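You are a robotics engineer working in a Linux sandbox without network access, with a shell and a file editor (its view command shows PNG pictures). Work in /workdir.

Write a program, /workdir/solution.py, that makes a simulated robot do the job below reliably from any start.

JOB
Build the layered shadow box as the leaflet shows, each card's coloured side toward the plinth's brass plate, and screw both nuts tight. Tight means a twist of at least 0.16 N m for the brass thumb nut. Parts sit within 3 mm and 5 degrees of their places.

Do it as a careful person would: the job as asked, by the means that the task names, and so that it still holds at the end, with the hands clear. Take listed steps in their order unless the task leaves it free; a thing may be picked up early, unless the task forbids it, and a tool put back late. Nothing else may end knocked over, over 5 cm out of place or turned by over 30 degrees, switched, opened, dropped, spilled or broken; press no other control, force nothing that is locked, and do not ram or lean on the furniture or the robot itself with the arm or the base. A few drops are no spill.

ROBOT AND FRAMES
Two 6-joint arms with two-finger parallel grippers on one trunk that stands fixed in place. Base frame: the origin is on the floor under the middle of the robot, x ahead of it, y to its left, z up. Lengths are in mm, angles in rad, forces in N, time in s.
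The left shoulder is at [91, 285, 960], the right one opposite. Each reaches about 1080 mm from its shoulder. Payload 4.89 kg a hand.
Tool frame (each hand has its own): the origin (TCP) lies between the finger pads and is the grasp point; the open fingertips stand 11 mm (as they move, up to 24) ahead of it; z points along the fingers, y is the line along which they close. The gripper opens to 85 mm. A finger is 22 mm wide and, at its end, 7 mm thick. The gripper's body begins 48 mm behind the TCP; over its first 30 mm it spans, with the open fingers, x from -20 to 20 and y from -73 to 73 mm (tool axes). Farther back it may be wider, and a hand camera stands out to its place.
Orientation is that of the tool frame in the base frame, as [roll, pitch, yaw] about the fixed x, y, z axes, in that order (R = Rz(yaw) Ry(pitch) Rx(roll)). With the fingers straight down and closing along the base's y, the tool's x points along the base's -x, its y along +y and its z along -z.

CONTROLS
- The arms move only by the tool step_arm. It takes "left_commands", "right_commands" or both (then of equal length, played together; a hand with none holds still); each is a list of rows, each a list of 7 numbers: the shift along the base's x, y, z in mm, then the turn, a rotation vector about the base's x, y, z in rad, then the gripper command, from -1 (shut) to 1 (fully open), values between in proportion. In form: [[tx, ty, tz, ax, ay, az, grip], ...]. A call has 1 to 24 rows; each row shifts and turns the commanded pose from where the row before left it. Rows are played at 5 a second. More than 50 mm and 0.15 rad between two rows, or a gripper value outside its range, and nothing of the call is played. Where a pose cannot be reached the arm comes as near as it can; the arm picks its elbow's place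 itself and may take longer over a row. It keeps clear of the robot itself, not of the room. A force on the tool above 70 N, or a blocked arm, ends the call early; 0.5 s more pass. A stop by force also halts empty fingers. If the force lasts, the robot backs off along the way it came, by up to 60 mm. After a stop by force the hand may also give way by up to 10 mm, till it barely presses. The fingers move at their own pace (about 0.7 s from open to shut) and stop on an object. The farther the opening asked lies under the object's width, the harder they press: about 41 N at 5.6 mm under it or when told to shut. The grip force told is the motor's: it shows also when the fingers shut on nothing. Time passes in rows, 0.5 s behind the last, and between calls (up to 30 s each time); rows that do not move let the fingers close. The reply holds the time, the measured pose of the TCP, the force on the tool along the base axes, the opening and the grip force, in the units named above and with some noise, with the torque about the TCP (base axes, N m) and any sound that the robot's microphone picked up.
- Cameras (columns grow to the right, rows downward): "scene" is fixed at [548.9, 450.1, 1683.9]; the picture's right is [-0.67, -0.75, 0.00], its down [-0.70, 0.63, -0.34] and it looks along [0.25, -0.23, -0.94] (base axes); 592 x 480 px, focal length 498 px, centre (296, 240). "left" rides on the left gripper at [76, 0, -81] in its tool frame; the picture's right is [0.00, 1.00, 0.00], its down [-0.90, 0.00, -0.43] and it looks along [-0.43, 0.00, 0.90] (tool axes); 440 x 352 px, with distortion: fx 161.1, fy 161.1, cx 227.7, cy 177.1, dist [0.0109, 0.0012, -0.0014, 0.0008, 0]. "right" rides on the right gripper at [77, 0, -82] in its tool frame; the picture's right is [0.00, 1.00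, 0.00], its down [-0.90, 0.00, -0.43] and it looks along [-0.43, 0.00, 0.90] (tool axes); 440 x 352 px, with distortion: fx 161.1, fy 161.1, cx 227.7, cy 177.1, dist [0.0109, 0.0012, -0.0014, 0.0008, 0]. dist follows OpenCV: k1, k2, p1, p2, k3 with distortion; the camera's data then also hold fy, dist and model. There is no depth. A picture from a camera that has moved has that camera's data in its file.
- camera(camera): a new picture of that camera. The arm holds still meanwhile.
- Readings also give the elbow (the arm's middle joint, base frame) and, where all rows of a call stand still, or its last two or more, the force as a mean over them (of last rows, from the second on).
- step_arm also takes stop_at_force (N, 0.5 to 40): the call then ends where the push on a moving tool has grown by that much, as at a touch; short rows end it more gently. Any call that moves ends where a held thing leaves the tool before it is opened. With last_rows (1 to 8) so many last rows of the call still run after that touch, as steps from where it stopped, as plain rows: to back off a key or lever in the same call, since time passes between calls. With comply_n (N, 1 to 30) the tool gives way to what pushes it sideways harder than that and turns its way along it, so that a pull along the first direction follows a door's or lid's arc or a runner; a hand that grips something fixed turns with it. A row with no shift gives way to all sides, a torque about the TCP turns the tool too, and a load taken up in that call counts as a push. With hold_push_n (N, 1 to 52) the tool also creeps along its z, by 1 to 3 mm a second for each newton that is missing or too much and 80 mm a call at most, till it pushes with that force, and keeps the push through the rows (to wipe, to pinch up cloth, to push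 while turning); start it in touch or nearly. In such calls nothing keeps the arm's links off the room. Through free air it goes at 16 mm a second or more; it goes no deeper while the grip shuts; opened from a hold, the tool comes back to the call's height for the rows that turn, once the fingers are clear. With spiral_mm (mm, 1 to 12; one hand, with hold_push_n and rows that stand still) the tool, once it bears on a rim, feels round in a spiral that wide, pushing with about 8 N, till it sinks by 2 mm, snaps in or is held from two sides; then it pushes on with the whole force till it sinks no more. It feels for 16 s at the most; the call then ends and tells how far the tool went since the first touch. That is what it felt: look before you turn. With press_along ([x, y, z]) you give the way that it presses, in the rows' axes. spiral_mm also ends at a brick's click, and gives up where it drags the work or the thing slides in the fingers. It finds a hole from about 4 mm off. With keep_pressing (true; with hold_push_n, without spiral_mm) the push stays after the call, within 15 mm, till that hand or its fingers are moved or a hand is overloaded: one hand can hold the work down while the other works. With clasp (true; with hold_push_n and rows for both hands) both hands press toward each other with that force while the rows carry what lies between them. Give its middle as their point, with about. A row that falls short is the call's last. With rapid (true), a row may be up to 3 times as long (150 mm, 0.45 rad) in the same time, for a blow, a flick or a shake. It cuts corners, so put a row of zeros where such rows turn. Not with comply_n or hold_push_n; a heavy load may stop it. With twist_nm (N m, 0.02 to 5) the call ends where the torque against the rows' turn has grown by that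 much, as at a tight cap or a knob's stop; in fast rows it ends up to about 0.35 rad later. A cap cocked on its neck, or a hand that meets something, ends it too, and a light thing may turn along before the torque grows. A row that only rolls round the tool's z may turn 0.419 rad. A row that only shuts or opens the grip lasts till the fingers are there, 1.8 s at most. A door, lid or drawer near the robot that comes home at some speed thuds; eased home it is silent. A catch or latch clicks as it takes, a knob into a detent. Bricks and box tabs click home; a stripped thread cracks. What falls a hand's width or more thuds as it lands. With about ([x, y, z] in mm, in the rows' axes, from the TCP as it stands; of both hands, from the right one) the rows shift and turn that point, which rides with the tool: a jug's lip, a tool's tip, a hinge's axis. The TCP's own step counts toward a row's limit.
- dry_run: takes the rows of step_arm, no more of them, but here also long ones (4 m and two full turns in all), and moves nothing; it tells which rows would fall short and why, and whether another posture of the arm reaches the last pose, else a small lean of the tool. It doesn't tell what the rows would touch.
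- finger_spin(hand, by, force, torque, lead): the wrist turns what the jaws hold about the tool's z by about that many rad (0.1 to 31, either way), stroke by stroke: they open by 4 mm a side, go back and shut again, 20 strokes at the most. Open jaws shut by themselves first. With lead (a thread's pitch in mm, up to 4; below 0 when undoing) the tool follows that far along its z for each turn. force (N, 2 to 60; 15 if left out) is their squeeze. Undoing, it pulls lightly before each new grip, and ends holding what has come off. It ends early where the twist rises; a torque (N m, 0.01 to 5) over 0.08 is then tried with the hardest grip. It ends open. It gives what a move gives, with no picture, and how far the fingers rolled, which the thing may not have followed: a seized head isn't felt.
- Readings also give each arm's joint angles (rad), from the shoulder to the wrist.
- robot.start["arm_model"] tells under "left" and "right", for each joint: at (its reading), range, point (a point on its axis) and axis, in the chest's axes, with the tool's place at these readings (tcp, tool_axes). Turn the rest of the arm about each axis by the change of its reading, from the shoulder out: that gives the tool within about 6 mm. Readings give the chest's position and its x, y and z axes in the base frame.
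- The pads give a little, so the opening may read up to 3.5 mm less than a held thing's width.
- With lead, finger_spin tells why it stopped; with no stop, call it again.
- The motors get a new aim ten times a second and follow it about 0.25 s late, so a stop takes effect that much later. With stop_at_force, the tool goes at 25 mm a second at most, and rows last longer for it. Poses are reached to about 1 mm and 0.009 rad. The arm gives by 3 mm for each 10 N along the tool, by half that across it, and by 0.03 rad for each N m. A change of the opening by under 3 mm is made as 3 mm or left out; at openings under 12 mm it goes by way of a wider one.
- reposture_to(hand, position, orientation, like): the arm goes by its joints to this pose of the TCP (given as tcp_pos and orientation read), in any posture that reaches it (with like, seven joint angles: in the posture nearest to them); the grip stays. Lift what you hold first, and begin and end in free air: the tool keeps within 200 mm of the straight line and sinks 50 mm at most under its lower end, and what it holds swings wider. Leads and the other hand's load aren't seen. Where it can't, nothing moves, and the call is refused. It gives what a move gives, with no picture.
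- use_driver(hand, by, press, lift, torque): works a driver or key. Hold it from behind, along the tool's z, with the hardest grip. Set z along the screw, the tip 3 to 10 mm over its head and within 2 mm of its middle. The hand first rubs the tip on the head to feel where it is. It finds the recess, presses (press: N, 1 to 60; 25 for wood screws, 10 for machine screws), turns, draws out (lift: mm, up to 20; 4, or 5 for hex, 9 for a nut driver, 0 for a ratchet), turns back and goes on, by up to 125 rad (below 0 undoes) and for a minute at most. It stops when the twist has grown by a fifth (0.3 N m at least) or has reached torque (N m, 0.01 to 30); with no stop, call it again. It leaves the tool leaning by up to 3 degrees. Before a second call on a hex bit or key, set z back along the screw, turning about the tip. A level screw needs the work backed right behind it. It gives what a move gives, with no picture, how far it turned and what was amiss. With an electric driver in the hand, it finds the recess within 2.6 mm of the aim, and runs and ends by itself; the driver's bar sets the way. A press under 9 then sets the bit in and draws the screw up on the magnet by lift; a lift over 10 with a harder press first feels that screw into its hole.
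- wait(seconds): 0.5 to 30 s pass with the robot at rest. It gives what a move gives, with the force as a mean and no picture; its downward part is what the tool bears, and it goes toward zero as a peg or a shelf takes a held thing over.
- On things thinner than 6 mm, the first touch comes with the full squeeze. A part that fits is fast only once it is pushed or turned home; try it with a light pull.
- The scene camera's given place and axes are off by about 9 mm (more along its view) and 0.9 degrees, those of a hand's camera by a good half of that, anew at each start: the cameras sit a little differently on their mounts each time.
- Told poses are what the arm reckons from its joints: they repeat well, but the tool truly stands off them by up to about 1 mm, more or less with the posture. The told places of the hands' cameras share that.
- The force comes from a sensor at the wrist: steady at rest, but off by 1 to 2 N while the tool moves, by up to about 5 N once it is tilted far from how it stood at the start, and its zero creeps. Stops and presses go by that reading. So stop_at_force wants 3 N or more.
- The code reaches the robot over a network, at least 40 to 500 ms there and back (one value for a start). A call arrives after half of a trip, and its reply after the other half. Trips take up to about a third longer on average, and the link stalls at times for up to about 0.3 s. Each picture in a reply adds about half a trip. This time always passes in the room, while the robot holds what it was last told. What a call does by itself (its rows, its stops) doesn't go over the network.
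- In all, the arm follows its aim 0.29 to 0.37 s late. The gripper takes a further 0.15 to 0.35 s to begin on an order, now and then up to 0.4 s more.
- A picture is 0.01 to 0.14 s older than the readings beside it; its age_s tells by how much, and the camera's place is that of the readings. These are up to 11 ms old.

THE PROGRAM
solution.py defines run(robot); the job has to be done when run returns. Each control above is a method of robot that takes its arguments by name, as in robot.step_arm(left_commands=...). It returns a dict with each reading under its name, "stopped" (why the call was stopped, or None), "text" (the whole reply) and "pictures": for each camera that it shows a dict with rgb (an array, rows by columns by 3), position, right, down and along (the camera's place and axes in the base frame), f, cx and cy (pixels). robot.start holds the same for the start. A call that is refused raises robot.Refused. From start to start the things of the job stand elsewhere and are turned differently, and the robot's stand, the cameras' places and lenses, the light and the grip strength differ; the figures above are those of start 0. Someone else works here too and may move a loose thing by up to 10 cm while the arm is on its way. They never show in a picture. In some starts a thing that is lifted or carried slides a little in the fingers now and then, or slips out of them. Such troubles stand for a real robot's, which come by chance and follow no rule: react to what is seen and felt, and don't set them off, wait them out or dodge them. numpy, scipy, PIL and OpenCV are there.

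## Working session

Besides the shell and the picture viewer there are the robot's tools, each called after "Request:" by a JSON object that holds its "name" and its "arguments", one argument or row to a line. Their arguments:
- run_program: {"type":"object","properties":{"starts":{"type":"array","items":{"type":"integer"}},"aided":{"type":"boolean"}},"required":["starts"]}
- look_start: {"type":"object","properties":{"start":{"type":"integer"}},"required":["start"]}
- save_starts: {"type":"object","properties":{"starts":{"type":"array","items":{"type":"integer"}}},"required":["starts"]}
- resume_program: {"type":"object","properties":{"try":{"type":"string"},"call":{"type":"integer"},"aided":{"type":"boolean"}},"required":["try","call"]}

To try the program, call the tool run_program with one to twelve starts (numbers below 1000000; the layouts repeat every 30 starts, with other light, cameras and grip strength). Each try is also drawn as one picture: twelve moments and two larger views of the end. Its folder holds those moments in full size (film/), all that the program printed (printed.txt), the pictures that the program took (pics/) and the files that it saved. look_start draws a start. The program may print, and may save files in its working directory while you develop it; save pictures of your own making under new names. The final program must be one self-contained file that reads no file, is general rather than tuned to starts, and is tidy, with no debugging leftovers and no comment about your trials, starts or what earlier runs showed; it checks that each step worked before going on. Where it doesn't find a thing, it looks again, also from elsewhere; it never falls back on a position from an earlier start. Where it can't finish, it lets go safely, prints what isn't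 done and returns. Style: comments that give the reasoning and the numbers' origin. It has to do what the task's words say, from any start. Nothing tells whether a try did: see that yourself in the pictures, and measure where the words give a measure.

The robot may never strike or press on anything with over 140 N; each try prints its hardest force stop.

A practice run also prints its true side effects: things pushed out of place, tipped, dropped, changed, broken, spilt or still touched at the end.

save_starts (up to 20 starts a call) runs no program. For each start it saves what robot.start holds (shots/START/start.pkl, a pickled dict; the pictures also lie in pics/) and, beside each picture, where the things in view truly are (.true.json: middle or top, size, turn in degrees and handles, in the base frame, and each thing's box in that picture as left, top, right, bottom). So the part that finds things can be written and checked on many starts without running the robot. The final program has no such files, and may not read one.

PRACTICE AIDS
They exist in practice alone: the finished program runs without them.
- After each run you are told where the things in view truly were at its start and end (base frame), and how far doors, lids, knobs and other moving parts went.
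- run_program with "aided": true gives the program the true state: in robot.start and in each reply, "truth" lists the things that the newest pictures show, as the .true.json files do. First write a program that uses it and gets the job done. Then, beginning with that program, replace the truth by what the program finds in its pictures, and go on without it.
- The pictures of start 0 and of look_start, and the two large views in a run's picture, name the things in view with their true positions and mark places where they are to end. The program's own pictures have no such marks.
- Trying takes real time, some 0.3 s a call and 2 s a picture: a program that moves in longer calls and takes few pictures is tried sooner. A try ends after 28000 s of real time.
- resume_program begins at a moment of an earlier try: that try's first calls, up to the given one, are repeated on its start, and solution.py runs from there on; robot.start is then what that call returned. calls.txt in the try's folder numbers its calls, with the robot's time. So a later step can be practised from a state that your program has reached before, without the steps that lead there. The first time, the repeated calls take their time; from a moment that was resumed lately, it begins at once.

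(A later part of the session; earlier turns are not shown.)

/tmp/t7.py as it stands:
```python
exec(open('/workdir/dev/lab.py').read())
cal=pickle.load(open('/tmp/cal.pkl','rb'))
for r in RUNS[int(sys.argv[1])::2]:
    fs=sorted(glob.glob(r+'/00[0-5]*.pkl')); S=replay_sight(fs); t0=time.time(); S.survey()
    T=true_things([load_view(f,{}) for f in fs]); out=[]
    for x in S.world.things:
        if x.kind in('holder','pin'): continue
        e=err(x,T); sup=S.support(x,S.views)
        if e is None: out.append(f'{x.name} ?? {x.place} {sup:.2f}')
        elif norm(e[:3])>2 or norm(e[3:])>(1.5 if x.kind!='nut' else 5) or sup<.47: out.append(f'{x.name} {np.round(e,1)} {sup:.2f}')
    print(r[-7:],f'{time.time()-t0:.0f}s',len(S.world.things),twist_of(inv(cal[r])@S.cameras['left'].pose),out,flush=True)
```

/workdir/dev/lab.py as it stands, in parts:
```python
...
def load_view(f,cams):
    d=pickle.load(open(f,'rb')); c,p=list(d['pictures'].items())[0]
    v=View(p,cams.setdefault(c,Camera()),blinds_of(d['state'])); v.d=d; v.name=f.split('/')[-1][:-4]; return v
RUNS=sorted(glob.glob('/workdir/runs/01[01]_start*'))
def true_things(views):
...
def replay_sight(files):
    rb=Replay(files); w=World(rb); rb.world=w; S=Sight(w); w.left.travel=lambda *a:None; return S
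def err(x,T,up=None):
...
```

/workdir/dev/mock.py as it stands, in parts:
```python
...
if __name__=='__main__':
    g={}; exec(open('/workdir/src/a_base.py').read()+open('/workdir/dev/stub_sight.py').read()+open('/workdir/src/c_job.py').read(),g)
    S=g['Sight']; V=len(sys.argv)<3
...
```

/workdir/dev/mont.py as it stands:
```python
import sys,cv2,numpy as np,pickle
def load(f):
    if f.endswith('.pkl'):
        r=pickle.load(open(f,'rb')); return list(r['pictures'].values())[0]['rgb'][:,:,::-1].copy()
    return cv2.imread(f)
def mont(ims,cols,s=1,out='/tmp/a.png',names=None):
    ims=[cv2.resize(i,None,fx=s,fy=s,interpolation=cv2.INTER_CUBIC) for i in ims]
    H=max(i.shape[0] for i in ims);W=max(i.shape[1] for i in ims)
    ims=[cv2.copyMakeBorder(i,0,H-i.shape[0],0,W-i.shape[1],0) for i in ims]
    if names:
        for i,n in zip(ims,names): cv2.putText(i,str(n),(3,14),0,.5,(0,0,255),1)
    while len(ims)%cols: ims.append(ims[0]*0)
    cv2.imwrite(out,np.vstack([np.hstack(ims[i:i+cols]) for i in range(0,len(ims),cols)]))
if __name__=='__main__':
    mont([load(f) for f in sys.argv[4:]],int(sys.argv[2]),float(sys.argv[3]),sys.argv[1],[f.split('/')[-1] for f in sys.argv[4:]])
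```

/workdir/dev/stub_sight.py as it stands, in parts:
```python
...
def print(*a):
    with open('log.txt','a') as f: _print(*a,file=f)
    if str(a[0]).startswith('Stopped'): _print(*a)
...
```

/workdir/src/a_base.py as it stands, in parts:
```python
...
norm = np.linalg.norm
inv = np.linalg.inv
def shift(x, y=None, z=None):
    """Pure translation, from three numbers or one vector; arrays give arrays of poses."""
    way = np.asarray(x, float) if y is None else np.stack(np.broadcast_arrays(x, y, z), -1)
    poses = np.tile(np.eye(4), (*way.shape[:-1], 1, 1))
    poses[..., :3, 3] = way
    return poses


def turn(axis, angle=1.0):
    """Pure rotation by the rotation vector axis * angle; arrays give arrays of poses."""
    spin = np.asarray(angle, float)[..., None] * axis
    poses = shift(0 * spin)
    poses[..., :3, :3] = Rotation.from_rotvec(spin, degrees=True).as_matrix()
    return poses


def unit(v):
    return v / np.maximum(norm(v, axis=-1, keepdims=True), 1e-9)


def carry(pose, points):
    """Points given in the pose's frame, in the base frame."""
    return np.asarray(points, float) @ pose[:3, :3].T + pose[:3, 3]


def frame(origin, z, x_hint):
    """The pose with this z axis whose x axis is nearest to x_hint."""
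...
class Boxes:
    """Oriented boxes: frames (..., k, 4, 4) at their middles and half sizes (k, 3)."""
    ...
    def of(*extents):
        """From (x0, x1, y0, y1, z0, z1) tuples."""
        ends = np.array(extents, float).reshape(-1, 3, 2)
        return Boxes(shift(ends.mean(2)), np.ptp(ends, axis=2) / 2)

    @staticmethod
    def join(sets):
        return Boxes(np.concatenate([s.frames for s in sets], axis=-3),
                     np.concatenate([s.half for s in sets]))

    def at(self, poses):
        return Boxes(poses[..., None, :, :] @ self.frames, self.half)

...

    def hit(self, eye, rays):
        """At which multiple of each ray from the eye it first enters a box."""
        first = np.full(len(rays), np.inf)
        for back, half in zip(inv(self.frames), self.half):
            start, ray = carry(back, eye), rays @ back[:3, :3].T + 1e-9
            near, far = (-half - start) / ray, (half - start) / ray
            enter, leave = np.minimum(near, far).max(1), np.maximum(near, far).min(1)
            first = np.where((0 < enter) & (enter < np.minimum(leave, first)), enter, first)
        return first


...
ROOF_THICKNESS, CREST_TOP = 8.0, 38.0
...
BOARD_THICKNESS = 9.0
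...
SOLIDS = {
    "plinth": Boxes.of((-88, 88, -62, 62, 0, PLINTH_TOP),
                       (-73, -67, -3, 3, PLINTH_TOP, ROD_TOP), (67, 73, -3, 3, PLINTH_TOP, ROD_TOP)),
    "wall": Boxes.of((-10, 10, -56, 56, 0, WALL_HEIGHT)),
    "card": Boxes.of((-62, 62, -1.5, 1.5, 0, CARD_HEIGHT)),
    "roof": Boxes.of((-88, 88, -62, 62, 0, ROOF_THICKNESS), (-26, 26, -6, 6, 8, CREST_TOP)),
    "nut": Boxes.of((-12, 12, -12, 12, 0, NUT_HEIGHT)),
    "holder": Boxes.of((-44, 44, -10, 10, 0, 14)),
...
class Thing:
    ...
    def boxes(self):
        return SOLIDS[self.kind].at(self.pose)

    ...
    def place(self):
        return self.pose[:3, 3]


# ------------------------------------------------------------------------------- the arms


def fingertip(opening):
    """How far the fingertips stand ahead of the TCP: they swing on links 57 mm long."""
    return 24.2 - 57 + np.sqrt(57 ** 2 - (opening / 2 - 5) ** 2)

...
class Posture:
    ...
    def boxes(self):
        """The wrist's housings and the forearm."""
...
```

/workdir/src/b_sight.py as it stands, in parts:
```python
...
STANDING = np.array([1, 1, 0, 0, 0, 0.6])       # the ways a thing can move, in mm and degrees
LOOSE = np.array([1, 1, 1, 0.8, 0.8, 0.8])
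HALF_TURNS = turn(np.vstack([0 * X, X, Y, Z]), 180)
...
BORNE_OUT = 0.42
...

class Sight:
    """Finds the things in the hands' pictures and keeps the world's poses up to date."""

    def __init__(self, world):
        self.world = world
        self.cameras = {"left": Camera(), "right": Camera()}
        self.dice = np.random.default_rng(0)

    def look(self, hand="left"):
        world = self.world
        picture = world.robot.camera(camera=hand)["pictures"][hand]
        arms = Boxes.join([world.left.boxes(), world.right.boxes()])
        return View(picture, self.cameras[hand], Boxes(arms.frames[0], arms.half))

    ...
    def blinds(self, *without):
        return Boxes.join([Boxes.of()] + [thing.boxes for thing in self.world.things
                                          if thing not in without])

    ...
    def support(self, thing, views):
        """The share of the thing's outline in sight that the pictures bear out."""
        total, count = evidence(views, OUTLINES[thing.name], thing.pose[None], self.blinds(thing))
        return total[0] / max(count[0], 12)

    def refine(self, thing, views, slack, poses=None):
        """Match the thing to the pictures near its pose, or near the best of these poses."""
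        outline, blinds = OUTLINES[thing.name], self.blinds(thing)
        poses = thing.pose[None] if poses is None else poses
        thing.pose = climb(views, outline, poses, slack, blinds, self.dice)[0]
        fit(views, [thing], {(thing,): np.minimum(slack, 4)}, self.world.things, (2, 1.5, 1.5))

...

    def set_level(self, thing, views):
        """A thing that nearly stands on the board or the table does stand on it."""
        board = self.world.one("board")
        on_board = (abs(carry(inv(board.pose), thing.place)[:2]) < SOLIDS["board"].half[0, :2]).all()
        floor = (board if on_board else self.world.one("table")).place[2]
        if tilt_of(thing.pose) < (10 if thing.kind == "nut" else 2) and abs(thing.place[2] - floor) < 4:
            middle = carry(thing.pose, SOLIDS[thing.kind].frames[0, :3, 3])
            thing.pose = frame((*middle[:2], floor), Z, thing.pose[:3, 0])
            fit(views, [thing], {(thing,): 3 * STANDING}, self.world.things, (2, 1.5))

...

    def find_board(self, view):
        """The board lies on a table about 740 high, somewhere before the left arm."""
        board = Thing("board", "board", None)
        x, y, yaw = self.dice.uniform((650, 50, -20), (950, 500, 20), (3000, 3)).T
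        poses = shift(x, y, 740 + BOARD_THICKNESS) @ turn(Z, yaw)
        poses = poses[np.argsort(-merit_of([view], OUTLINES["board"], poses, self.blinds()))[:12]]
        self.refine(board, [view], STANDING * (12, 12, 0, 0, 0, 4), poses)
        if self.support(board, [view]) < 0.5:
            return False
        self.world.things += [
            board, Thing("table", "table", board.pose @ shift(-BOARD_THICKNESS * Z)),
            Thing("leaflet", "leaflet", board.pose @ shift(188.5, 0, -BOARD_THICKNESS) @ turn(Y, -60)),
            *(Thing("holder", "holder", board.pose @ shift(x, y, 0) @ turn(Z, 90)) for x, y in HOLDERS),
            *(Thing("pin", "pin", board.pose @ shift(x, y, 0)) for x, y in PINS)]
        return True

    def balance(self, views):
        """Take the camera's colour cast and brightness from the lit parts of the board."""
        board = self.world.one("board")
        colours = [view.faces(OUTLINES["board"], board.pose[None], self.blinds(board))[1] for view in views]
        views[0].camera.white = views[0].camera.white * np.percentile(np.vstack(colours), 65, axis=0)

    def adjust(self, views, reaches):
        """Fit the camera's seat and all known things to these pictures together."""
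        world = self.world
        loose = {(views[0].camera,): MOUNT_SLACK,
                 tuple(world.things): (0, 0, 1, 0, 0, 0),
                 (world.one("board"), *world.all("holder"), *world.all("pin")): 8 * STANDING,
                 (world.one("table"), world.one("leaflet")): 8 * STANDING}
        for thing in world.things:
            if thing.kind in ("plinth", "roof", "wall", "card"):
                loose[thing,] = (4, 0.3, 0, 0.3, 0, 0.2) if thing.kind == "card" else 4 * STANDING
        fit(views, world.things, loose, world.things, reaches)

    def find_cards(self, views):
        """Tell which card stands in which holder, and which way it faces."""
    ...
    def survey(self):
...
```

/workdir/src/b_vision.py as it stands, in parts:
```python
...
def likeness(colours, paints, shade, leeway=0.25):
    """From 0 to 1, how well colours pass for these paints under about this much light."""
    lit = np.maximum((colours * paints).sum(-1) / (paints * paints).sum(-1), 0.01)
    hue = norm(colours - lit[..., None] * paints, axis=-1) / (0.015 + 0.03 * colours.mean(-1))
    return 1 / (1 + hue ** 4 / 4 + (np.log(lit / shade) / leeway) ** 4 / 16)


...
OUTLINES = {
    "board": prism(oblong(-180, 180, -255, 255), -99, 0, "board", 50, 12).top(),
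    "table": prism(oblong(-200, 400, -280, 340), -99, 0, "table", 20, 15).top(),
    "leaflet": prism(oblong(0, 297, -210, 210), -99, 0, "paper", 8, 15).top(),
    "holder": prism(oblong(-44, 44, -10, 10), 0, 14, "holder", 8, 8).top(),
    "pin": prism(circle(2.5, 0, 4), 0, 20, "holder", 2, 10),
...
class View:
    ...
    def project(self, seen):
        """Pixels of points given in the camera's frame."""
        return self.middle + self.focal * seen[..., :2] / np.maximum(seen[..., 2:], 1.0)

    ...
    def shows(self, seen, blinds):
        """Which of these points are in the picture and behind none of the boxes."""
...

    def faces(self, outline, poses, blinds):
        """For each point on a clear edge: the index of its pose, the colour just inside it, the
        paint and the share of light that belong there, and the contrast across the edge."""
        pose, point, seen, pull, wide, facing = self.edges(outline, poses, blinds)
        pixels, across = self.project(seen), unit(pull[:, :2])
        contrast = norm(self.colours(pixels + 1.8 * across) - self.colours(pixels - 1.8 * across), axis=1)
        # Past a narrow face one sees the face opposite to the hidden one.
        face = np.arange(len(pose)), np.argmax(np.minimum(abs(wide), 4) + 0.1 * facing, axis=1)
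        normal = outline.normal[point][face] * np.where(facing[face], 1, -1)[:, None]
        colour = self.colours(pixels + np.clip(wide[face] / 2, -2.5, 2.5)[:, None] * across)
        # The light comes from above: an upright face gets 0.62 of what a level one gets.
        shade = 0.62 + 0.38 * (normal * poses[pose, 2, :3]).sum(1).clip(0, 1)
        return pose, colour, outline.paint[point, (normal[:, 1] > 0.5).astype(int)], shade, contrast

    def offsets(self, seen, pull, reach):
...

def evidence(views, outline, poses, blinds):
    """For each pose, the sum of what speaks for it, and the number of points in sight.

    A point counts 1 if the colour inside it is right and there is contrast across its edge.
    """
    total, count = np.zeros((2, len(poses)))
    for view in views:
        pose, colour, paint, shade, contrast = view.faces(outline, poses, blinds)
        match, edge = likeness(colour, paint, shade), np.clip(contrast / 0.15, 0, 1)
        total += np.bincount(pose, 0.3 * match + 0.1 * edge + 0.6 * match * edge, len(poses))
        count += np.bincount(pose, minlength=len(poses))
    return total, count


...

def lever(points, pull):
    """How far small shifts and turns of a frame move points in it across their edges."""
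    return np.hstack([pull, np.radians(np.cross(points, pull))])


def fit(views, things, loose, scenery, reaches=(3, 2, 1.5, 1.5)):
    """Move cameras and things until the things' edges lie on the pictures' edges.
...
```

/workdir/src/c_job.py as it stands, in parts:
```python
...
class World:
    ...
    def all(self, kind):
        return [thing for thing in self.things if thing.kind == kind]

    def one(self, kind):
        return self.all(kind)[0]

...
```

```bash
cd /workdir && python - <<'E'
s=open('/workdir/src/a_base.py').read()
s=s.replace('''    def join(sets):
''','''    def join(sets):
        sets = sets or [Boxes.of()]
''')
open('/workdir/src/a_base.py','w').write(s)
s=open('/workdir/src/b_sight.py').read()
s=s.replace('''Boxes.join([Boxes.of()] + [thing.boxes for thing in self.world.things
                                          if thing not in without])''','''Boxes.join([thing.boxes for thing in self.world.things if thing not in without])''')
open('/workdir/src/b_sight.py','w').write(s)
E
cat > dev/par.sh <<'E'
#!/bin/bash
# runs a script twice (halves 0 and 1) in parallel
export OMP_NUM_THREADS=1 OPENBLAS_NUM_THREADS=1
s=$1; shift
python $s 0 "$@" > /tmp/o0 2>&1 & python $s 1 "$@" > /tmp/o1 2>&1; wait; cat /tmp/o0 /tmp/o1
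E
chmod +x dev/par.sh; dev/par.sh /tmp/t7.py
```

```text
_start0 27s 22 [-0.52 -0.59 -0.31 -0.01  0.09 -0.05] ['purple card [-2.5 -0.4 -0.5  0.  -0.5  0.3] 0.59', 'green card [-2.1 -0.5 -0.5  0.  -0.3  0.3] 0.55', 'roof [177.6  -1.   -0.5   0.    0.    0.8] 0.60', 'nut [ -1.2  -1.9  -0.4 146.  162.  180. ] 0.67']
start31 27s 22 [-0.05 -0.61  0.26 -0.07 -0.07 -0.09] ['roof [177.3  -0.8  -0.6   0.    0.    0.6] 0.60', 'nut [  1.7   0.9  -4.  161.6 194.  180. ] 0.60']
start38 27s 21 [ 0.33 -0.08  0.8  -0.06 -0.1  -0.04] ['purple card [ 0.  -0.7 -0.2 -0.  -0.6 -0.1] 0.46', 'blue card [ 1.2 -1.5 -0.2  0.   0.1 -0.2] 0.35', 'green card [ 0.5 -0.6 -0.2 -0.  -0.3  0. ] 0.39', 'black card [ 0.6 -0.5 -0.2 -0.  -0.2  0.1] 0.42', 'roof [163.5  -0.7  -0.2   0.    0.    0.2] 0.54', 'nut [  2.2  -1.3  -1.   -4.  -12.6  -3.8] 0.64']
start43 27s 21 [ 0.55 -1.43  0.24 -0.07 -0.12 -0.06] ['board [ 0.1 -1.6 -1.2  0.   0.  -0.1] 0.80', 'roof [109.9  14.2  -1.2   0.    0.   -0.1] 0.56', 'nut [  0.1   1.4  -5.3 160.  179.3 180. ] 0.65']
start48 25s 22 [-3.77  0.34  2.35  0.18  0.22 -1.12] ['board [   4.3 -139.     0.3    0.     0.     1. ] 0.48', 'table [   4.8 -125.6    0.3    0.     0.     1.1] 0.23', 'leaflet [   4.8 -121.8    0.3    0.     0.     1.1] 0.25', 'yellow card [ -65.6 -129.6    0.3   -0.5   -0.  -178.1] 0.12', 'pink card [  15.7 -139.5    0.3    0.     0.  -178. ] 0.35', 'purple card [ -66.2 -127.5    0.3   -0.    -0.  -178.1] 0.15', 'blue card [ -52.1 -138.2    0.3   -0.1   -0.  -178.2] 0.24', 'green card [  74.1 -126.2    0.3   -0.3   -0.  -178.1] 0.18', 'black card [  75.  -144.1    0.3   -0.5   -0.  -178.1] 0.13', 'clear pane [  83.6 -135.2    0.3    0.    -0.1    1.9] 0.33', 'roof [ 1.  -6.   0.3  0.   0.   1. ] 0.57', 'wall [ 5.3 -5.   0.3  0.   0.   1.4] 0.54', 'wall [ 5.1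 -5.9  0.3  0.   0.   1.3] 0.57']
start51 26s 22 [-1.19 -0.61 -0.02  0.08  0.22 -0.02] ['board [   0.5 -134.5   -1.2    0.     0.     0.2] 0.58', 'table [   0.5 -130.2   -1.2    0.     0.     0.2] 0.18', 'leaflet [   0.5 -129.6   -1.2   -0.     0.     0.2] 0.28', 'yellow card [ -68.7 -124.5   -1.2   -0.9   -0.  -179.9] 0.17', 'pink card [   1.  -128.6   -1.2   -0.2   -0.  -180. ] 0.31', 'purple card [  -0.5 -123.6   -1.2    0.2    0.  -179.9] 0.22', 'blue card [ -67.4 -127.4   -1.2   -0.    -0.  -179.9] 0.23', 'green card [ -69.3 -140.6   -1.2   -0.4   -0.  -179.9] 0.21', 'black card [ 140.1 -124.6   -1.2   -0.1   -0.  -179.9] 0.24', 'clear pane [  68.2 -126.8   -1.2    0.    -0.1    0.2] 0.46', 'nut [ -1.7   2.4  -2.8 168.3 171.3 180. ] 0.67']
start57 28s 22 [ 0.17 -0.42  1.18 -0.05  0.02  0.02] ['table [ 1.6  0.9 -0.8  0.   0.  -0. ] 0.55', 'leaflet [ 1.6  0.8 -0.8 -0.  -0.  -0. ] 0.58', 'yellow card [ 1.6  1.5 -0.8  0.   0.1  0.1] 0.71', 'blue card [ 0.9  0.1 -0.8 -0.  -0.1 -0.2] 0.41', 'green card [ 0.8  0.6 -0.8 -0.  -0.3  0.1] 0.46', 'nut [ -2.5   3.1  -3.9 167.3 158.2 180. ] 0.58']
_start3 27s 22 [-0.38 -0.9  -0.54 -0.01  0.07 -0.03] ['purple card [-2.3 -0.3 -0.6  0.  -0.4  0.3] 0.66', 'green card [-2.  -0.2 -0.6  0.  -0.3  0.2] 0.61', 'roof [176.3  -1.2  -0.6   0.    0.    0.7] 0.60', 'nut [ -1.9  -0.8  -1.3 141.  169.4 180. ] 0.63']
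start37 28s 23 [ 0.12 -1.35  0.23 -0.07  0.06  0.02] ['purple card [-1.6  0.6 -1.2  0.  -0.5  0.2] 0.67', 'green card [-2.2  0.2 -1.2  0.  -0.8  0.1] 0.63', 'roof [178.3  -0.   -1.2   0.    0.    0.5] 0.59', 'nut [ -0.1   2.7  -4.9 165.3 177.8 180. ] 0.43', 'nut [  0.5   0.    7.7 159.6 175.4 180. ] 0.51']
start39 28s 22 [-0.05 -0.74 -0.03 -0.01  0.   -0.04] ['green card [-1.7 -0.8 -0.8  0.  -0.5  0.1] 0.59', 'roof [177.   -0.4  -0.8   0.    0.    0.4] 0.58', 'nut [-1.7  0.1 -0.3  7.1 16.3  0. ] 0.58']
Traceback (most recent call last):
  File "/tmp/t7.py", line 4, in <module>
    fs=sorted(glob.glob(r+'/00[0-5]*.pkl')); S=replay_sight(fs); t0=time.time(); S.survey()
                                                                                 ~~~~~~~~^^
  File "b_sight", line 185, in survey
  File "b_sight", line 51, in look_from
  File "b_sight", line 44, in look
  File "<string>", line 55, in camera
IndexError: pop from empty list
```

```bash
cd /workdir && python - <<'E'
s=open('/workdir/src/b_vision.py').read()
s=s.replace('''    def faces(self, outline, poses, blinds):
        """For each point on a clear edge: the index of its pose, the colour just inside it, the
        paint and the share of light that belong there, and the contrast across the edge."""
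''','''    def faces(self, outline, poses, blinds, reach=2.0):
        """For each point on a clear edge: the index of its pose, the colours up to reach
        pixels inside and outside it, and the paint and share of light that belong inside."""
''').replace('''        contrast = norm(self.colours(pixels + 1.8 * across) - self.colours(pixels - 1.8 * across), axis=1)
''','').replace('''        colour = self.colours(pixels + np.clip(wide[face] / 2, -2.5, 2.5)[:, None] * across)
''','''        inside = self.colours(pixels + np.clip(wide[face] / 2, -reach, reach)[:, None] * across)
        outside = self.colours(pixels - reach * np.sign(wide[face])[:, None] * across)
''').replace('''        return pose, colour, outline.paint[point, (normal[:, 1] > 0.5).astype(int)], shade, contrast
''','''        return pose, inside, outside, outline.paint[point, (normal[:, 1] > 0.5).astype(int)], shade
''')
old=s[s.index("def evidence("):s.index("def lever(")]
new='''def evidence(views, outline, poses, blinds, reach=2.0):
    """For each pose, the sum of what speaks for it, and the number of points in sight.

    A point counts 1 if the colour inside it is right and differs from that outside it.
    """
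    total, count = np.zeros((2, len(poses)))
    for view in views:
        pose, inside, outside, paint, shade = view.faces(outline, poses, blinds, reach)
        match = likeness(inside, paint, shade)
        edge = np.clip(norm(inside - outside, axis=1) / 0.15, 0, 1)
        total += np.bincount(pose, 0.15 * match + 0.1 * edge + 0.75 * match * edge, len(poses))
        count += np.bincount(pose, minlength=len(poses))
    return total, count


def merit_of(views, outline, poses, blinds, reach=2.0):
    """Evidence beyond what chance gives, so that more points in sight are no gain as such."""
    total, count = evidence(views, outline, poses, blinds, reach)
    return total - 0.25 * count


def nudge(twist):
    """Poses for shifts along, and turns about, a frame's own axes."""
    return shift(twist[..., :3]) @ turn(twist[..., 3:])


def climb(rate, poses, slack, middle, dice):
    """Improve each pose by random steps about this middle, first as large as the slack and
    then ever smaller, while rate(poses, reach) looks ever more closely. Best first."""
    for size in (1.0, 0.8, 0.6, 0.45, 0.3, 0.2, 0.15, 0.1):
        twists = size * dice.normal(size=(len(poses), max(24, 300 // len(poses)), 6)) * slack
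        twists *= dice.random(twists.shape) < 0.6
        twists[:, 0] = 0
        steps = nudge(twists.reshape(-1, 6)).reshape(len(poses), -1, 4, 4)
        tries = poses[:, None] @ shift(middle) @ steps @ shift(-middle)
        merit = rate(tries.reshape(-1, 4, 4), 2 + 0.3 * size * max(slack[:3])).reshape(len(poses), -1)
        poses = tries[np.arange(len(poses)), merit.argmax(1)]
    return poses[np.argsort(-merit.max(1))]


'''
s=s.replace(old,new)
open('/workdir/src/b_vision.py','w').write(s)

s=open('/workdir/src/a_base.py').read()
s=s.replace('''    def hit(self, eye, rays):''','''    def distance(self, points):
        """From each point to the nearest box; below zero inside it."""
        least = np.full(len(points), np.inf)
        for back, half in zip(inv(self.frames), self.half):
            least = np.minimum(least, (abs(carry(back, points)) - half).max(1))
        return least

    def hit(self, eye, rays):''')
s=s.replace('''    "roof": Boxes.of((-88, 88, -62, 62, 0, ROOF_THICKNESS), (-26, 26, -6, 6, 8, CREST_TOP)),
''','''    "roof": Boxes.of(*((-88, 88, y0, y1, 0, ROOF_THICKNESS) for y0, y1 in ((-9, 9), (-62, -48), (48, 62))),
                     (-88, -50, -62, 62, 0, ROOF_THICKNESS), (50, 88, -62, 62, 0, ROOF_THICKNESS),
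                     (-26, 26, -6, 6, ROOF_THICKNESS, CREST_TOP)),
''')
s=s.replace('''        return self.pose[:3, 3]


# ------------------------------------------------------------------------------- the arms''','''        return self.pose[:3, 3]

    @property
    def middle(self):
        """The middle of its main box, in its own frame."""
        return SOLIDS[self.kind].frames[0, :3, 3]


# ------------------------------------------------------------------------------- the arms''')
open('/workdir/src/a_base.py','w').write(s)

s=open('/workdir/src/b_sight.py').read()
old=s[s.index("    def refine("):s.index("    def set_level(")]
new='''    def rater(self, thing, views, thinning=1, resting=False):
        """A function that rates poses of the thing. One that is resting has to touch something
        and must not sink into anything."""
        outline, blinds = OUTLINES[thing.name][::thinning], self.blinds(thing)

        def rate(poses, reach):
            merit = merit_of(views, outline, poses, blinds, reach)
            if resting:
                points = np.einsum("hij,nj->hni", poses[:, :3, :3], outline.point) + poses[:, None, :3, 3]
                gap = blinds.distance(points.reshape(-1, 3)).reshape(len(poses), -1).min(1)
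                merit -= 0.5 * abs(merit) * np.clip((abs(gap) - 0.7 * reach) / (2 * reach), 0, 1)
            return merit

        return rate

    def refine(self, thing, views, slack, poses=None, resting=False):
        """Match the thing to the pictures near its pose, or near the best of these poses."""
        poses = thing.pose[None] if poses is None else poses
        thing.pose = climb(self.rater(thing, views, 1, resting), poses, slack, thing.middle, self.dice)[0]
        fit(views, [thing], {(thing,): np.minimum(slack, 4)}, self.world.things, (2, 1.5, 1.5))

    def likely_places(self, thing, views, count):
        """Points over the table, drawn by how many views show the thing's colour there."""
        height = 40 if thing.kind == "nut" else 130
        points = carry(self.world.one("table").pose,
                       self.dice.uniform((-200, -280, 0), (400, 340, height), (100000, 3)))
        blinds, votes = self.blinds(thing), np.zeros(len(points))
        for view in views:
            seen = carry(inv(view.pose), points)
            shown = view.shows(seen, blinds)
            colours = view.colours(view.project(seen[shown]))
            votes[shown] += likeness(colours, OUTLINES[thing.name].paint[0, 0], 0.8) - 0.5
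        odds = np.clip(votes, 1e-6, 1) ** 3
        return self.dice.choice(points, count, p=odds / odds.sum())

    def search(self, thing, views, upright):
        """Look for the thing all over the table; returns whether it was found.

        Poses are drawn so that some point of the outline lies on a likely place. The best of
        them climb, and the winners are compared with their half turns, which look much alike.
        """
        outline, blinds, dice = OUTLINES[thing.name], self.blinds(thing), self.dice
        thinning, count = 1 + len(outline.point) // 70, 4000
        poses = turn(Z, dice.uniform(0, 360, count))
        if not upright:
            lean = np.where(dice.random(count) < 0.5, 90 * dice.integers(0, 4, count),
                            dice.uniform(0, 360, count))
            poses = poses @ turn(X, lean) @ turn(np.eye(3)[dice.integers(0, 3, count)],
                                                 90 * dice.integers(0, 4, count))
        anchors = np.einsum("nij,nj->ni", poses[:, :3, :3], dice.choice(outline.point, count))
        poses[:, :3, 3] = self.likely_places(thing, views, count) - anchors
        if upright:
            poses[:, 2, 3] = self.world.one("board").place[2]
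        poses = poses[np.argsort(-merit_of(views, outline[::thinning], poses, blinds, 6.0))[:400]]
        poses = poses[SOLIDS[thing.kind].at(poses).gap(blinds, 0.0) > -15]
        cells = np.rint((poses @ shift(thing.middle))[:, :3, 3] / 15)
        poses = poses[np.sort(np.unique(cells, axis=0, return_index=True)[1])[:24]]
        if not len(poses):
            return False
        free = STANDING if upright else LOOSE * (1, 1, 1, 3, 3, 3) if thing.kind == "nut" else LOOSE
        size = 5 if thing.kind == "nut" else 12
        best = climb(self.rater(thing, views, thinning, not upright), poses, size * free, thing.middle, dice)
        turns = shift(thing.middle) @ (HALF_TURNS[::3] if upright else HALF_TURNS) @ shift(-thing.middle)
        self.refine(thing, views, size / 3 * free, (best[:2, None] @ turns).reshape(-1, 4, 4), not upright)
        if not upright:
            self.set_level(thing, views)
        return self.support(thing, views) > BORNE_OUT and thing.boxes.gap(blinds, 0.0)[0] > -8

'''
s=s.replace(old,new).replace("carry(thing.pose, SOLIDS[thing.kind].frames[0, :3, 3])","carry(thing.pose, thing.middle)")
s=s.replace('''poses, self.blinds()))[:12]]
        self.refine(board, [view], STANDING * (12, 12, 0, 0, 0, 4), poses)''','''poses, self.blinds(), 8.0))[:20]]
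        self.refine(board, [view], STANDING * (20, 20, 0, 0, 0, 5), poses)''')
s=s.replace("(4, 0.3, 0, 0.3, 0, 0.2) if","(4, 0, 0, 0, 0, 0) if").replace('''                 (world.one("board"), *world.all("holder"), *world.all("pin")): 8 * STANDING,
''','''                 (world.one("board"), *world.all("holder"), *world.all("pin"), *world.all("card")): 8 * STANDING,
''')
open('/workdir/src/b_sight.py','w').write(s)
s=open('/tmp/t7.py').read()
s=s.replace("if x.kind in('holder','pin'): continue","if x.kind in('holder','pin','table','leaflet'): continue").replace("or sup<.47","or sup<.42").replace("norm(e[:3])>2 ","norm(e[:3])>2.4 ")
s=s.replace("t0=time.time(); S.survey()","t0=time.time()\n    try: S.survey()\n    except IndexError: print(r,'no board'); continue")
open('/tmp/t7.py','w').write(s)
E
dev/par.sh /tmp/t7.py
```

```text
/workdir/runs/010_start0 no board
start31 34s 23 [ 0.07 -0.53  0.21 -0.06 -0.08 -0.05] ['roof [177.1  -0.8  -0.5   0.    0.    0.3] 0.58', 'nut [ -1.9   2.6  -0.2 136.9 142.5 180. ] 0.45', 'nut [  0.4  -2.4  -1.  179.6 180.  189.1] 0.52']
start38 35s 22 [-0.    0.13  0.58 -0.05 -0.07 -0.07] ['purple card [ 0.7 -0.6 -0.1  0.   0.   0.1] 0.41', 'blue card [ 1.4 -1.6 -0.1  0.   0.   0.1] 0.34', 'green card [ 0.7 -0.5 -0.1  0.   0.   0.1] 0.33', 'black card [   0.7   -0.6   -0.1   -0.    -0.  -179.9] 0.34', 'plinth [  1.3  -0.6  -0.1   0.    0.  180. ] 0.61', 'nut [  2.1  -0.6  -0.9   1.2 -15.4   1.1] 0.64']
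Traceback (most recent call last):
  File "/tmp/t7.py", line 5, in <module>
    try: S.survey()
         ~~~~~~~~^^
  File "b_sight", line 197, in survey
GiveUp: the board is not in sight
_start3 34s 24 [-0.07 -0.66 -0.55  0.01  0.03 -0.01] ['plinth [ -0.7   0.2  -0.5   0.    0.  180. ] 0.65', 'nut [ -1.5  -0.9  -0.9 146.7 169.5 180. ] 0.48', 'nut [ -1.6  -9.9  18.2 -42.3  -1.2   0. ] 0.57']
start37 34s 23 [-0.06 -1.16  0.43 -0.04  0.08  0.08] ['roof [164.2   0.   -1.1   0.    0.    0.8] 0.58', 'nut [ 0.2  0.2 -1.3 19.  28.5  0. ] 0.24', 'nut [-0.5 -7.9 14.2 41.2  0.7  0. ] 0.52']
start39 34s 23 [ 0.14 -0.64  0.02 -0.02 -0.03  0.01] ['plinth [ -0.1  -0.1  -0.7   0.    0.  179.9] 0.63', 'nut [-1.  -0.3  0.1  9.3 12.4  0. ] 0.56']
start47 34s 23 [-0.96 -0.63  0.4  -0.02  0.12 -0.06] []
Traceback (most recent call last):
  File "/tmp/t7.py", line 5, in <module>
    try: S.survey()
         ~~~~~~~~^^
  File "b_sight", line 197, in survey
GiveUp: the board is not in sight
```

```bash
cd /workdir && cat > /tmp/t8.py <<'E'
exec(open('/workdir/dev/lab.py').read())
for r in RUNS:
    fs=sorted(glob.glob(r+'/00[0-5]*.pkl')); S=replay_sight(fs); v=S.look(); T=true_things([load_view(f,{}) for f in fs]); B=[t for t in T if t.kind=='board'][0]
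    b=Thing('board','board',B.pose.copy()); S.refine(b,[v],STANDING*5)
    out=[S.support(b,[v]),*(merit_of([v],OUTLINES['board'],b.pose[None],S.blinds(),k)[0] for k in(2,8)),*err(b,T)[[0,1,5]]]
    x, y, yaw = S.dice.uniform((650, 50, -20), (950, 500, 20), (3000, 3)).T
    poses = shift(x, y, 749) @ turn(Z, yaw); m=merit_of([v], OUTLINES["board"], poses, S.blinds(), 8.0); poses=poses[np.argsort(-m)[:20]]
    b.pose=poses[0]; out+=[m.max(),*err(b,T)[[0,1,5]]]
    S.refine(b, [v], STANDING * (20, 20, 0, 0, 0, 5), poses); out+=[S.support(b,[v]),merit_of([v],OUTLINES['board'],b.pose[None],S.blinds())[0],*err(b,T)[[0,1,5]]]
    print(r[-7:],np.array(out))
E
python /tmp/t8.py
```

```text
_start0 [  0.52  38.33  44.29   8.82   8.43   0.19  43.7    0.94 105.63   2.12   0.49  34.42   8.84   9.41   0.2 ]
_start3 [ 0.65 57.77 51.27 -2.23 -5.62 -0.27 55.28  0.87 97.93  0.86  0.65 57.77 -2.22 -5.59 -0.26]
start31 [ 0.6  49.98 50.52  3.6  -3.29  0.15 53.58  0.87 97.93  0.86  0.59 48.6   3.57  1.94  0.15]
start37 [  0.65  58.19  47.65  10.31  -0.03  -0.24  48.57   0.94 105.63   2.12   0.66  58.51  10.31  -0.27  -0.25]
start38 [  0.55  43.18  40.45   1.69   2.43   0.66  48.76   4.64 122.44  -0.45   0.55  43.66   1.67   4.67   0.65]
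start39 [  0.6   50.5   44.82   2.5    0.54   0.07  55.26  -0.99 112.77  -1.87   0.6   50.47   2.48   0.55   0.07]
start43 [ 0.47 31.39 40.61  3.26  0.95  0.03 42.94 -7.64  4.19 -0.1   0.44 27.84  3.22 -4.45  0.06]
start47 [   0.54   41.98   39.69   -0.07  -11.94   -0.22   44.8     2.94  101.63    2.12    0.5    35.24   -0.56 -140.92   -0.11]
start48 [  0.56  44.88  38.62   7.37  -5.22   0.32  52.18   0.94 105.63   2.12   0.51  37.87   7.8   85.81   1.01]
start49 [ 0.42 25.01 29.2   0.24  0.65 -0.4  33.31 -4.76 -5.78  1.3   0.28  4.81 -5.19  7.23 -0.75]
start51 [  0.64  56.87  47.45 -10.43   1.06  -0.05  56.12  -5.43 125.8   -0.11   0.64  56.85 -10.43   1.1   -0.05]
start54 [  0.49  35.28  48.2    0.45 -15.17   0.42  60.91  -4.76  94.22   1.3    0.53  39.63  -0.24  79.64   0.41]
start57 [   0.63   54.71   54.69    3.15   -6.15    0.35   54.24    1.74 -122.68   -1.45    0.63   54.71    3.13   -6.11    0.35]
start58 [  0.6   50.48  47.28 -10.61  -3.85   0.15  49.89  -8.63  -6.76  -2.71   0.6   50.48 -10.6   -3.83   0.15]
```

```bash
cd /workdir && python - <<'E'
s=open('/workdir/src/b_sight.py').read()
old=s[s.index("    def find_board("):s.index("        self.world.things += [\n")]
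new='''    def find_board(self, view):
        """The board lies on a table about 740 high, somewhere before the left arm. What stands
        on it is not known yet and hides much of its edge, so the table's edge is matched too."""
        outline = OUTLINES["board"] + OUTLINES["table"]
        outline.point[len(OUTLINES["board"].point):, 2] -= BOARD_THICKNESS
        nothing = self.blinds()

        def rate(poses, reach):
            return evidence([view], outline, poses, nothing, reach)[0]

        x, y, yaw = self.dice.uniform((650, 50, -20), (950, 500, 20), (4000, 3)).T
        poses = shift(x, y, 740 + BOARD_THICKNESS) @ turn(Z, yaw)
        poses = poses[np.argsort(-rate(poses, 8.0))[:20]]
        board = Thing("board", "board", climb(rate, poses, (20, 20, 0, 0, 0, 3), 0 * Z, self.dice)[0])
        if self.support(board, [view]) < 0.25:
            return False
'''
s=s.replace(old,new)
open('/workdir/src/b_sight.py','w').write(s)
E
cat > /tmp/t8.py <<'E'
exec(open('/workdir/dev/lab.py').read())
cal=pickle.load(open('/tmp/cal.pkl','rb'))
for r in RUNS[int(sys.argv[1])::2]:
    fs=sorted(glob.glob(r+'/00[0-5]*.pkl')); S=replay_sight(fs); V=[S.look() for f in fs]; T=true_things([load_view(f,{}) for f in fs])
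    ok=S.find_board(V[0]); b=S.world.one('board'); print(r[-7:],ok,err(b,T)[[0,1,5]],round(S.support(b,V[:1]),2),end=' ')
    S.adjust(V,(12,10,8,6,4,3)); S.balance(V); print(err(b,T)[[0,1,2,5]],end=' '); S.find_cards(V)
    x=Thing('roof','roof',None); S.search(x,V,True); t=[t for t in T if t.kind=='roof'][0]; m=S.rater(x,V); 
    y=Thing('roof','roof',t.pose.copy()); S.refine(y,V,3*STANDING)
    print(err(x,T)[[0,1,5]],m(np.array([x.pose,y.pose]),2),m(np.array([x.pose,y.pose]),6))
E
dev/par.sh /tmp/t8.py
```

```text
_start0 True [ 8.39 -4.24 -0.17] 0.54 [-0.24 -0.46 -4.14  0.44] [172.9   -0.13   2.56] [345.2  380.27] [398.09 475.19]
start31 True [ 6.01 -7.72  0.55] 0.59 [ 0.53 -1.73 -4.52  0.23] [175.82  -1.5    0.53] [307.24 363.27] [358.46 443.12]
start38 True [2.1  3.6  0.77] 0.55 [ 1.17 -1.69 -0.38 -0.04] [ 0.9  -0.84  0.07] [521.11 517.18] [539.75 540.89]
start43 True [  2.4  -15.69  -0.13] 0.44 [-0.17 -1.78 -1.33 -0.14] [-0.29 -0.71  0.04] [469.02 468.62] [513.64 515.3 ]
start48 True [ 8.41 -4.66  0.43] 0.56 [ 0.09  0.5  -5.01  0.13] [200.2  -11.97 -85.49] [334.29 362.85] [401.78 449.83]
start51 True [-9.8  -0.33 -0.15] 0.66 [-0.01  0.78 -4.99  0.18] [5.53 0.84 0.17] [317.15 355.14] [411.55 420.29]
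start57 True [ 0.49 -5.09  0.01] 0.63 [ 1.55  0.   -4.91  0.41] [ 6.44 -0.1   0.08] [399.63 376.13] [487.06 500.62]
_start3 True [ 0.83 -7.35  0.09] 0.65 [-0.53 -0.42 -4.98  0.26] [174.31  -0.58   1.06] [310.15 379.52] [376.4  469.22]
start37 True [13.22  0.37 -0.17] 0.65 [ 0.2   0.72 -5.29  0.21] [175.64   0.48   0.45] [330.64 397.36] [386.81 509.09]
start39 True [4.   2.04 0.05] 0.61 [-0.08 -0.38 -5.19  0.2 ] [ 5.94 -0.64  0.28] [371.51 439.61] [479.2  506.43]
start47 True [  2.87 -15.58  -0.15] 0.51 [-6.01 -0.93 -2.65 -0.67] [171.81  43.47  86.12] [302.02 313.06] [336.19 401.87]
start49 True [-3.69 -5.22 -0.59] 0.47 [ 0.53 -1.32 -4.17  0.37] [ 5.12 -0.89  0.18] [341.88 345.83] [463.18 498.49]
start54 True [  1.26 -15.55   0.29] 0.5 [ 0.31 -1.35 -1.5  -0.15] [ 0.9  -0.87  0.1 ] [411.5  427.71] [485.49 487.86]
start58 True [ 1.02 -5.62  0.11] 0.43 [-1.17 -0.36 -2.29 -0.25] [166.69   0.92   0.18] [304.33 342.85] [384.58 443.82]
```

```bash
cd /workdir && python - <<'E'
s=open('/workdir/src/b_sight.py').read()
old=s[s.index("    def likely_places("):s.index("        free = STANDING if upright")]
new='''    def rough_poses(self, thing, views, upright):
        """Some quite different poses that put the thing where the views agree on its colour.

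        Each 5 mm cell over the table gets the share of views that show the colour there. A
        pose is good if cells just inside its edges have a high share and those outside a low one.
        """
        outline, blinds, dice = OUTLINES[thing.name], self.blinds(thing), self.dice
        shape = np.array([124, 128, 10 if thing.kind == "nut" else 30])
        corner = self.world.one("table").place + (-210, -290, 0)
        cells = corner + 5.0 * np.indices(shape).reshape(3, -1).T
        votes, seen_by = np.zeros((2, len(cells)))
        for view in views:
            seen = carry(inv(view.pose), cells)
            shown = view.shows(seen, blinds)
            votes[shown] += likeness(view.colours(view.project(seen[shown])), outline.paint[0, 0], 0.8)
            seen_by += shown
        share = votes / (seen_by + 0.7)
        spans = outline.span.reshape(-1, 3)
        some = dice.choice(len(spans), 70, p=norm(spans, axis=1).clip(0, 10) / norm(spans, axis=1).clip(0, 10).sum())
        probes = np.vstack([outline.point[some // 2] + way * unit(spans[some]) for way in (4, -7)])

        def rate(poses, _):
            points = probes @ poses[:, :3, :3].transpose(0, 2, 1) + (poses[:, None, :3, 3] - corner)
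            index = np.clip(np.rint(points / 5).astype(int), 0, shape - 1)
            values = share.reshape(shape)[index[..., 0], index[..., 1], index[..., 2]]
            return values[:, :70].sum(1) - 0.6 * values[:, 70:].sum(1)

        count = 40000
        poses = turn(Z, dice.uniform(0, 360, count))
        if not upright:
            lean = np.where(dice.random(count) < 0.5, 90 * dice.integers(0, 4, count),
                            dice.uniform(0, 360, count))
            poses = poses @ turn(X, lean) @ turn(np.eye(3)[dice.integers(0, 3, count)],
                                                 90 * dice.integers(0, 4, count))
        odds = share ** 4 + 1e-9
        anchors = np.einsum("nij,nj->ni", poses[:, :3, :3], dice.choice(probes[:70], count))
        poses[:, :3, 3] = dice.choice(cells, count, p=odds / odds.sum()) - anchors
        if upright:
            poses[:, 2, 3] = self.world.one("board").place[2]
        poses = distinct(poses[np.argsort(-rate(poses, 0))[:3000]], thing.middle)[:200]
        poses = climb(rate, poses, 12 * (STANDING if upright else LOOSE), thing.middle, dice)
        return distinct(poses[SOLIDS[thing.kind].at(poses).gap(blinds, 0.0) > -15], thing.middle)[:16]

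    def search(self, thing, views, upright):
        """Look for the thing all over the table; returns whether it was found.

        The best matches are compared with their half turns, which look much alike.
        """
        blinds, dice = self.blinds(thing), self.dice
        thinning = 1 + len(OUTLINES[thing.name].point) // 100
        poses = self.rough_poses(thing, views, upright)
        if not len(poses):
            return False
'''
s=s.replace(old,new).replace("size = 5 if thing.kind == \"nut\" else 12","size = 5 if thing.kind == \"nut\" else 8")
s=s.replace('''class Sight:''','''def distinct(poses, middle):
    """The first of the poses for each place, to 15 mm, and each rough direction."""
    keys = np.c_[(poses @ shift(middle))[:, :3, 3] / 15, 1.5 * abs(poses[:, :3, 1])]
    return poses[np.sort(np.unique(np.rint(keys), axis=0, return_index=True)[1])]


class Sight:''')
s=s.replace("tuple(world.things): (0, 0, 1, 0, 0, 0),","tuple(world.things): (0, 0, 1 if world.all(\"plinth\") else 0, 0, 0, 0),")
open('/workdir/src/b_sight.py','w').write(s)
E
dev/par.sh /tmp/t8.py; dev/par.sh /tmp/t7.py
```

```text
_start0 True [ 8.39 -4.24 -0.17] 0.54 [-0.53 -0.17  0.   -0.03] [-1.17  0.78 -0.07] [443.84 443.84] [522.94 522.94]
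start31 True [ 6.01 -7.72  0.55] 0.59 [ 0.26 -1.22  0.   -0.01] [-0.47 -0.47  0.  ] [411.49 411.49] [478.65 478.61]
start38 True [2.1  3.6  0.77] 0.55 [ 1.07 -1.57  0.    0.04] [ 0.56 -0.9   0.08] [515.64 515.6 ] [536.86 536.73]
start43 True [  2.4  -15.69  -0.13] 0.44 [-0.73 -1.79  0.   -0.02] [-1.51 -0.51  0.03] [469.47 469.47] [523.5 523.5]
start48 True [ 8.41 -4.66  0.43] 0.56 [-0.53  0.69  0.   -0.1 ] [-1.06  1.11 -0.09] [462.1 462.1] [510.25 510.25]
start51 True [-9.8  -0.33 -0.15] 0.66 [-0.5   0.99  0.   -0.02] [-1.35  1.54 -0.09] [391.63 392.39] [468.09 467.36]
start57 True [ 0.49 -5.09  0.01] 0.63 [ 0.97  0.26 -0.    0.01] [ 0.05  0.8  -0.03] [462.27 462.65] [534.16 534.04]
_start3 True [ 0.83 -7.35  0.09] 0.65 [-1.5   0.08  0.   -0.12] [-1.85  0.74 -0.01] [424.23 423.8 ] [499.7 499.7]
start37 True [13.22  0.37 -0.17] 0.65 [-0.48  1.05  0.   -0.14] [-1.24  1.9  -0.16] [464.67 464.4 ] [549.28 549.24]
start39 True [4.   2.04 0.05] 0.61 [-0.88  0.05  0.   -0.13] [-1.52  0.43 -0.1 ] [469.45 469.46] [540.25 540.23]
start47 True [  2.87 -15.58  -0.15] 0.51 [-5.88 -0.52  0.   -1.4 ] [-1.45 -0.17 -0.15] [351.41 351.49] [410.07 409.94]
start49 True [-3.69 -5.22 -0.59] 0.47 [-0.07 -0.89  0.   -0.06] [-0.79 -0.02 -0.08] [455.82 455.68] [557.07 556.99]
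start54 True [  1.26 -15.55   0.29] 0.5 [-0.49 -1.16  0.   -0.14] [-0.78 -0.24 -0.08] [412.95 413.52] [488.78 489.  ]
start58 True [ 1.02 -5.62  0.11] 0.43 [-3.77 -0.61  0.   -0.32] [176.47   2.29   0.19] [297.96 286.73] [392.15 422.87]
_start0 38s 23 [ 0.   -0.7  -0.21 -0.04  0.03  0.03] ['nut [ -1.7  -1.7   2.   -7.1 -36.5   0. ] 0.40', 'nut [ -3.3 -13.9  17.5 -17.4 -19.8   0. ] 0.50']
start31 38s 23 [ 0.35 -0.33  0.38 -0.03 -0.1  -0.06] ['plinth [   0.5   -0.6   -0.6   -0.    -0.  -180. ] 0.65', 'nut [ 1.8  0.2 -0.5 -2.7 36.5  0. ] 0.57', 'nut [  1.5  -1.5  -0.2 135.1 180.  195.3] 0.58']
start38 36s 22 [ 0.01  0.13  0.58 -0.05 -0.07 -0.07] ['purple card [ 0.7 -0.6 -0.1  0.   0.   0.1] 0.42', 'blue card [ 1.4 -1.6 -0.1  0.   0.   0.1] 0.34', 'green card [ 0.7 -0.5 -0.1  0.   0.   0.1] 0.33', 'black card [   0.7   -0.6   -0.1   -0.    -0.  -179.9] 0.34', 'plinth [  1.3  -0.6  -0.1   0.    0.  180. ] 0.61', 'nut [  2.1  -0.4  -1.    2.6 -15.    2.4] 0.61']
start43 38s 23 [ 0.24 -1.   -0.11 -0.03 -0.1  -0.08] ['plinth [  -0.2   -0.9   -0.9   -0.    -0.  -179.8] 0.70', 'nut [ -1.2  -2.1  -0.2 186.2 236.1 180. ] 0.59', 'nut [  0.9  -1.3   0.2 -55.5  14.    0. ] 0.59']
start48 38s 23 [-0.05 -0.87 -0.32 -0.06  0.05  0.02] ['blue card [ 0.  -0.2 -0.6  0.   0.   0.1] 0.39', 'nut [ -4.3  -4.5  14.3  23.8 -22.4   0. ] 0.48']
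start51 37s 22 [-0.4  -1.25  0.23 -0.08  0.14  0.11] ['nut [ -0.6   0.9   0.5 124.7 178.9 180. ] 0.57']
start57 37s 23 [ 0.01 -0.41  1.14 -0.06  0.03  0.01] ['blue card [ 1.5 -0.3 -0.9  0.   0.   0.1] 0.37', 'green card [ 1.   0.6 -0.9  0.   0.   0.1] 0.38', 'plinth [  1.1   0.5  -0.9   0.    0.  179.9] 0.61', 'nut [  0.5   1.3   1.1 235.3 165.1 180. ] 0.45', 'nut [ 2.5  0.6 -0.4  3.3 -9.5  4.1] 0.65']
_start3 38s 23 [ 0.04 -0.66 -0.49  0.02  0.02  0.  ] ['plinth [ -0.7   0.2  -0.6   0.    0.  179.9] 0.65', 'nut [ -1.9   1.2   0.2 212.4 182.8 180. ] 0.38', 'nut [ -4.  -12.4  22.1 -35.6  14.    0. ] 0.56']
start37 37s 23 [-0.07 -1.39  0.21 -0.08  0.09  0.07] ['plinth [ -0.1   0.9  -1.2   0.    0.  179.9] 0.66', 'nut [  0.3   2.5  -1.  213.  193.8 180. ] 0.63', 'nut [ -2.8 -10.3  21.6 -37.   13.5   0. ] 0.51']
start39 36s 23 [ 0.24 -0.77  0.01 -0.03 -0.04  0.01] ['nut [ -6.3  -6.9  15.1 -32.6 -12.3   0. ] 0.47']
start47 38s 24 [-0.97 -0.63  0.41 -0.02  0.12 -0.06] ['nut [ 0.4 -0.4  0.4 -5.1 -9.6  0. ] 0.55', 'nut [  1.6  -0.6  17.2 -44.7 -22.8   0. ] 0.45']
start49 37s 23 [ 0.4  -0.74  0.39 -0.04 -0.09 -0.01] ['blue card [ 0.4 -1.2 -0.9  0.   0.  -0. ] 0.39', 'green card [ 0.5 -0.4 -0.9  0.   0.  -0. ] 0.38', 'plinth [  0.4  -0.4  -0.9   0.    0.  179.9] 0.60', 'nut [  1.9   0.7   0.3 -54.4  -2.1   0. ] 0.55', 'nut [ -1.1  -2.2   0.5  -0.9 -23.2  -1. ] 0.50']
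start54 37s 23 [ 0.35 -0.69  0.03 -0.07 -0.1  -0.05] ['plinth [  0.4  -0.7  -0.5   0.    0.  179.9] 0.66', 'nut [  1.6  -2.2   0.5 190.  233.7 184. ] 0.54', 'nut [  0.4  -1.1   0.7 169.9 236.3 180. ] 0.56']
start58 37s 20 [-1.14 -0.9  -2.05  0.    0.07  0.02] ['roof [174.9  -0.7   0.    0.    0.    0.2] 0.56']
```

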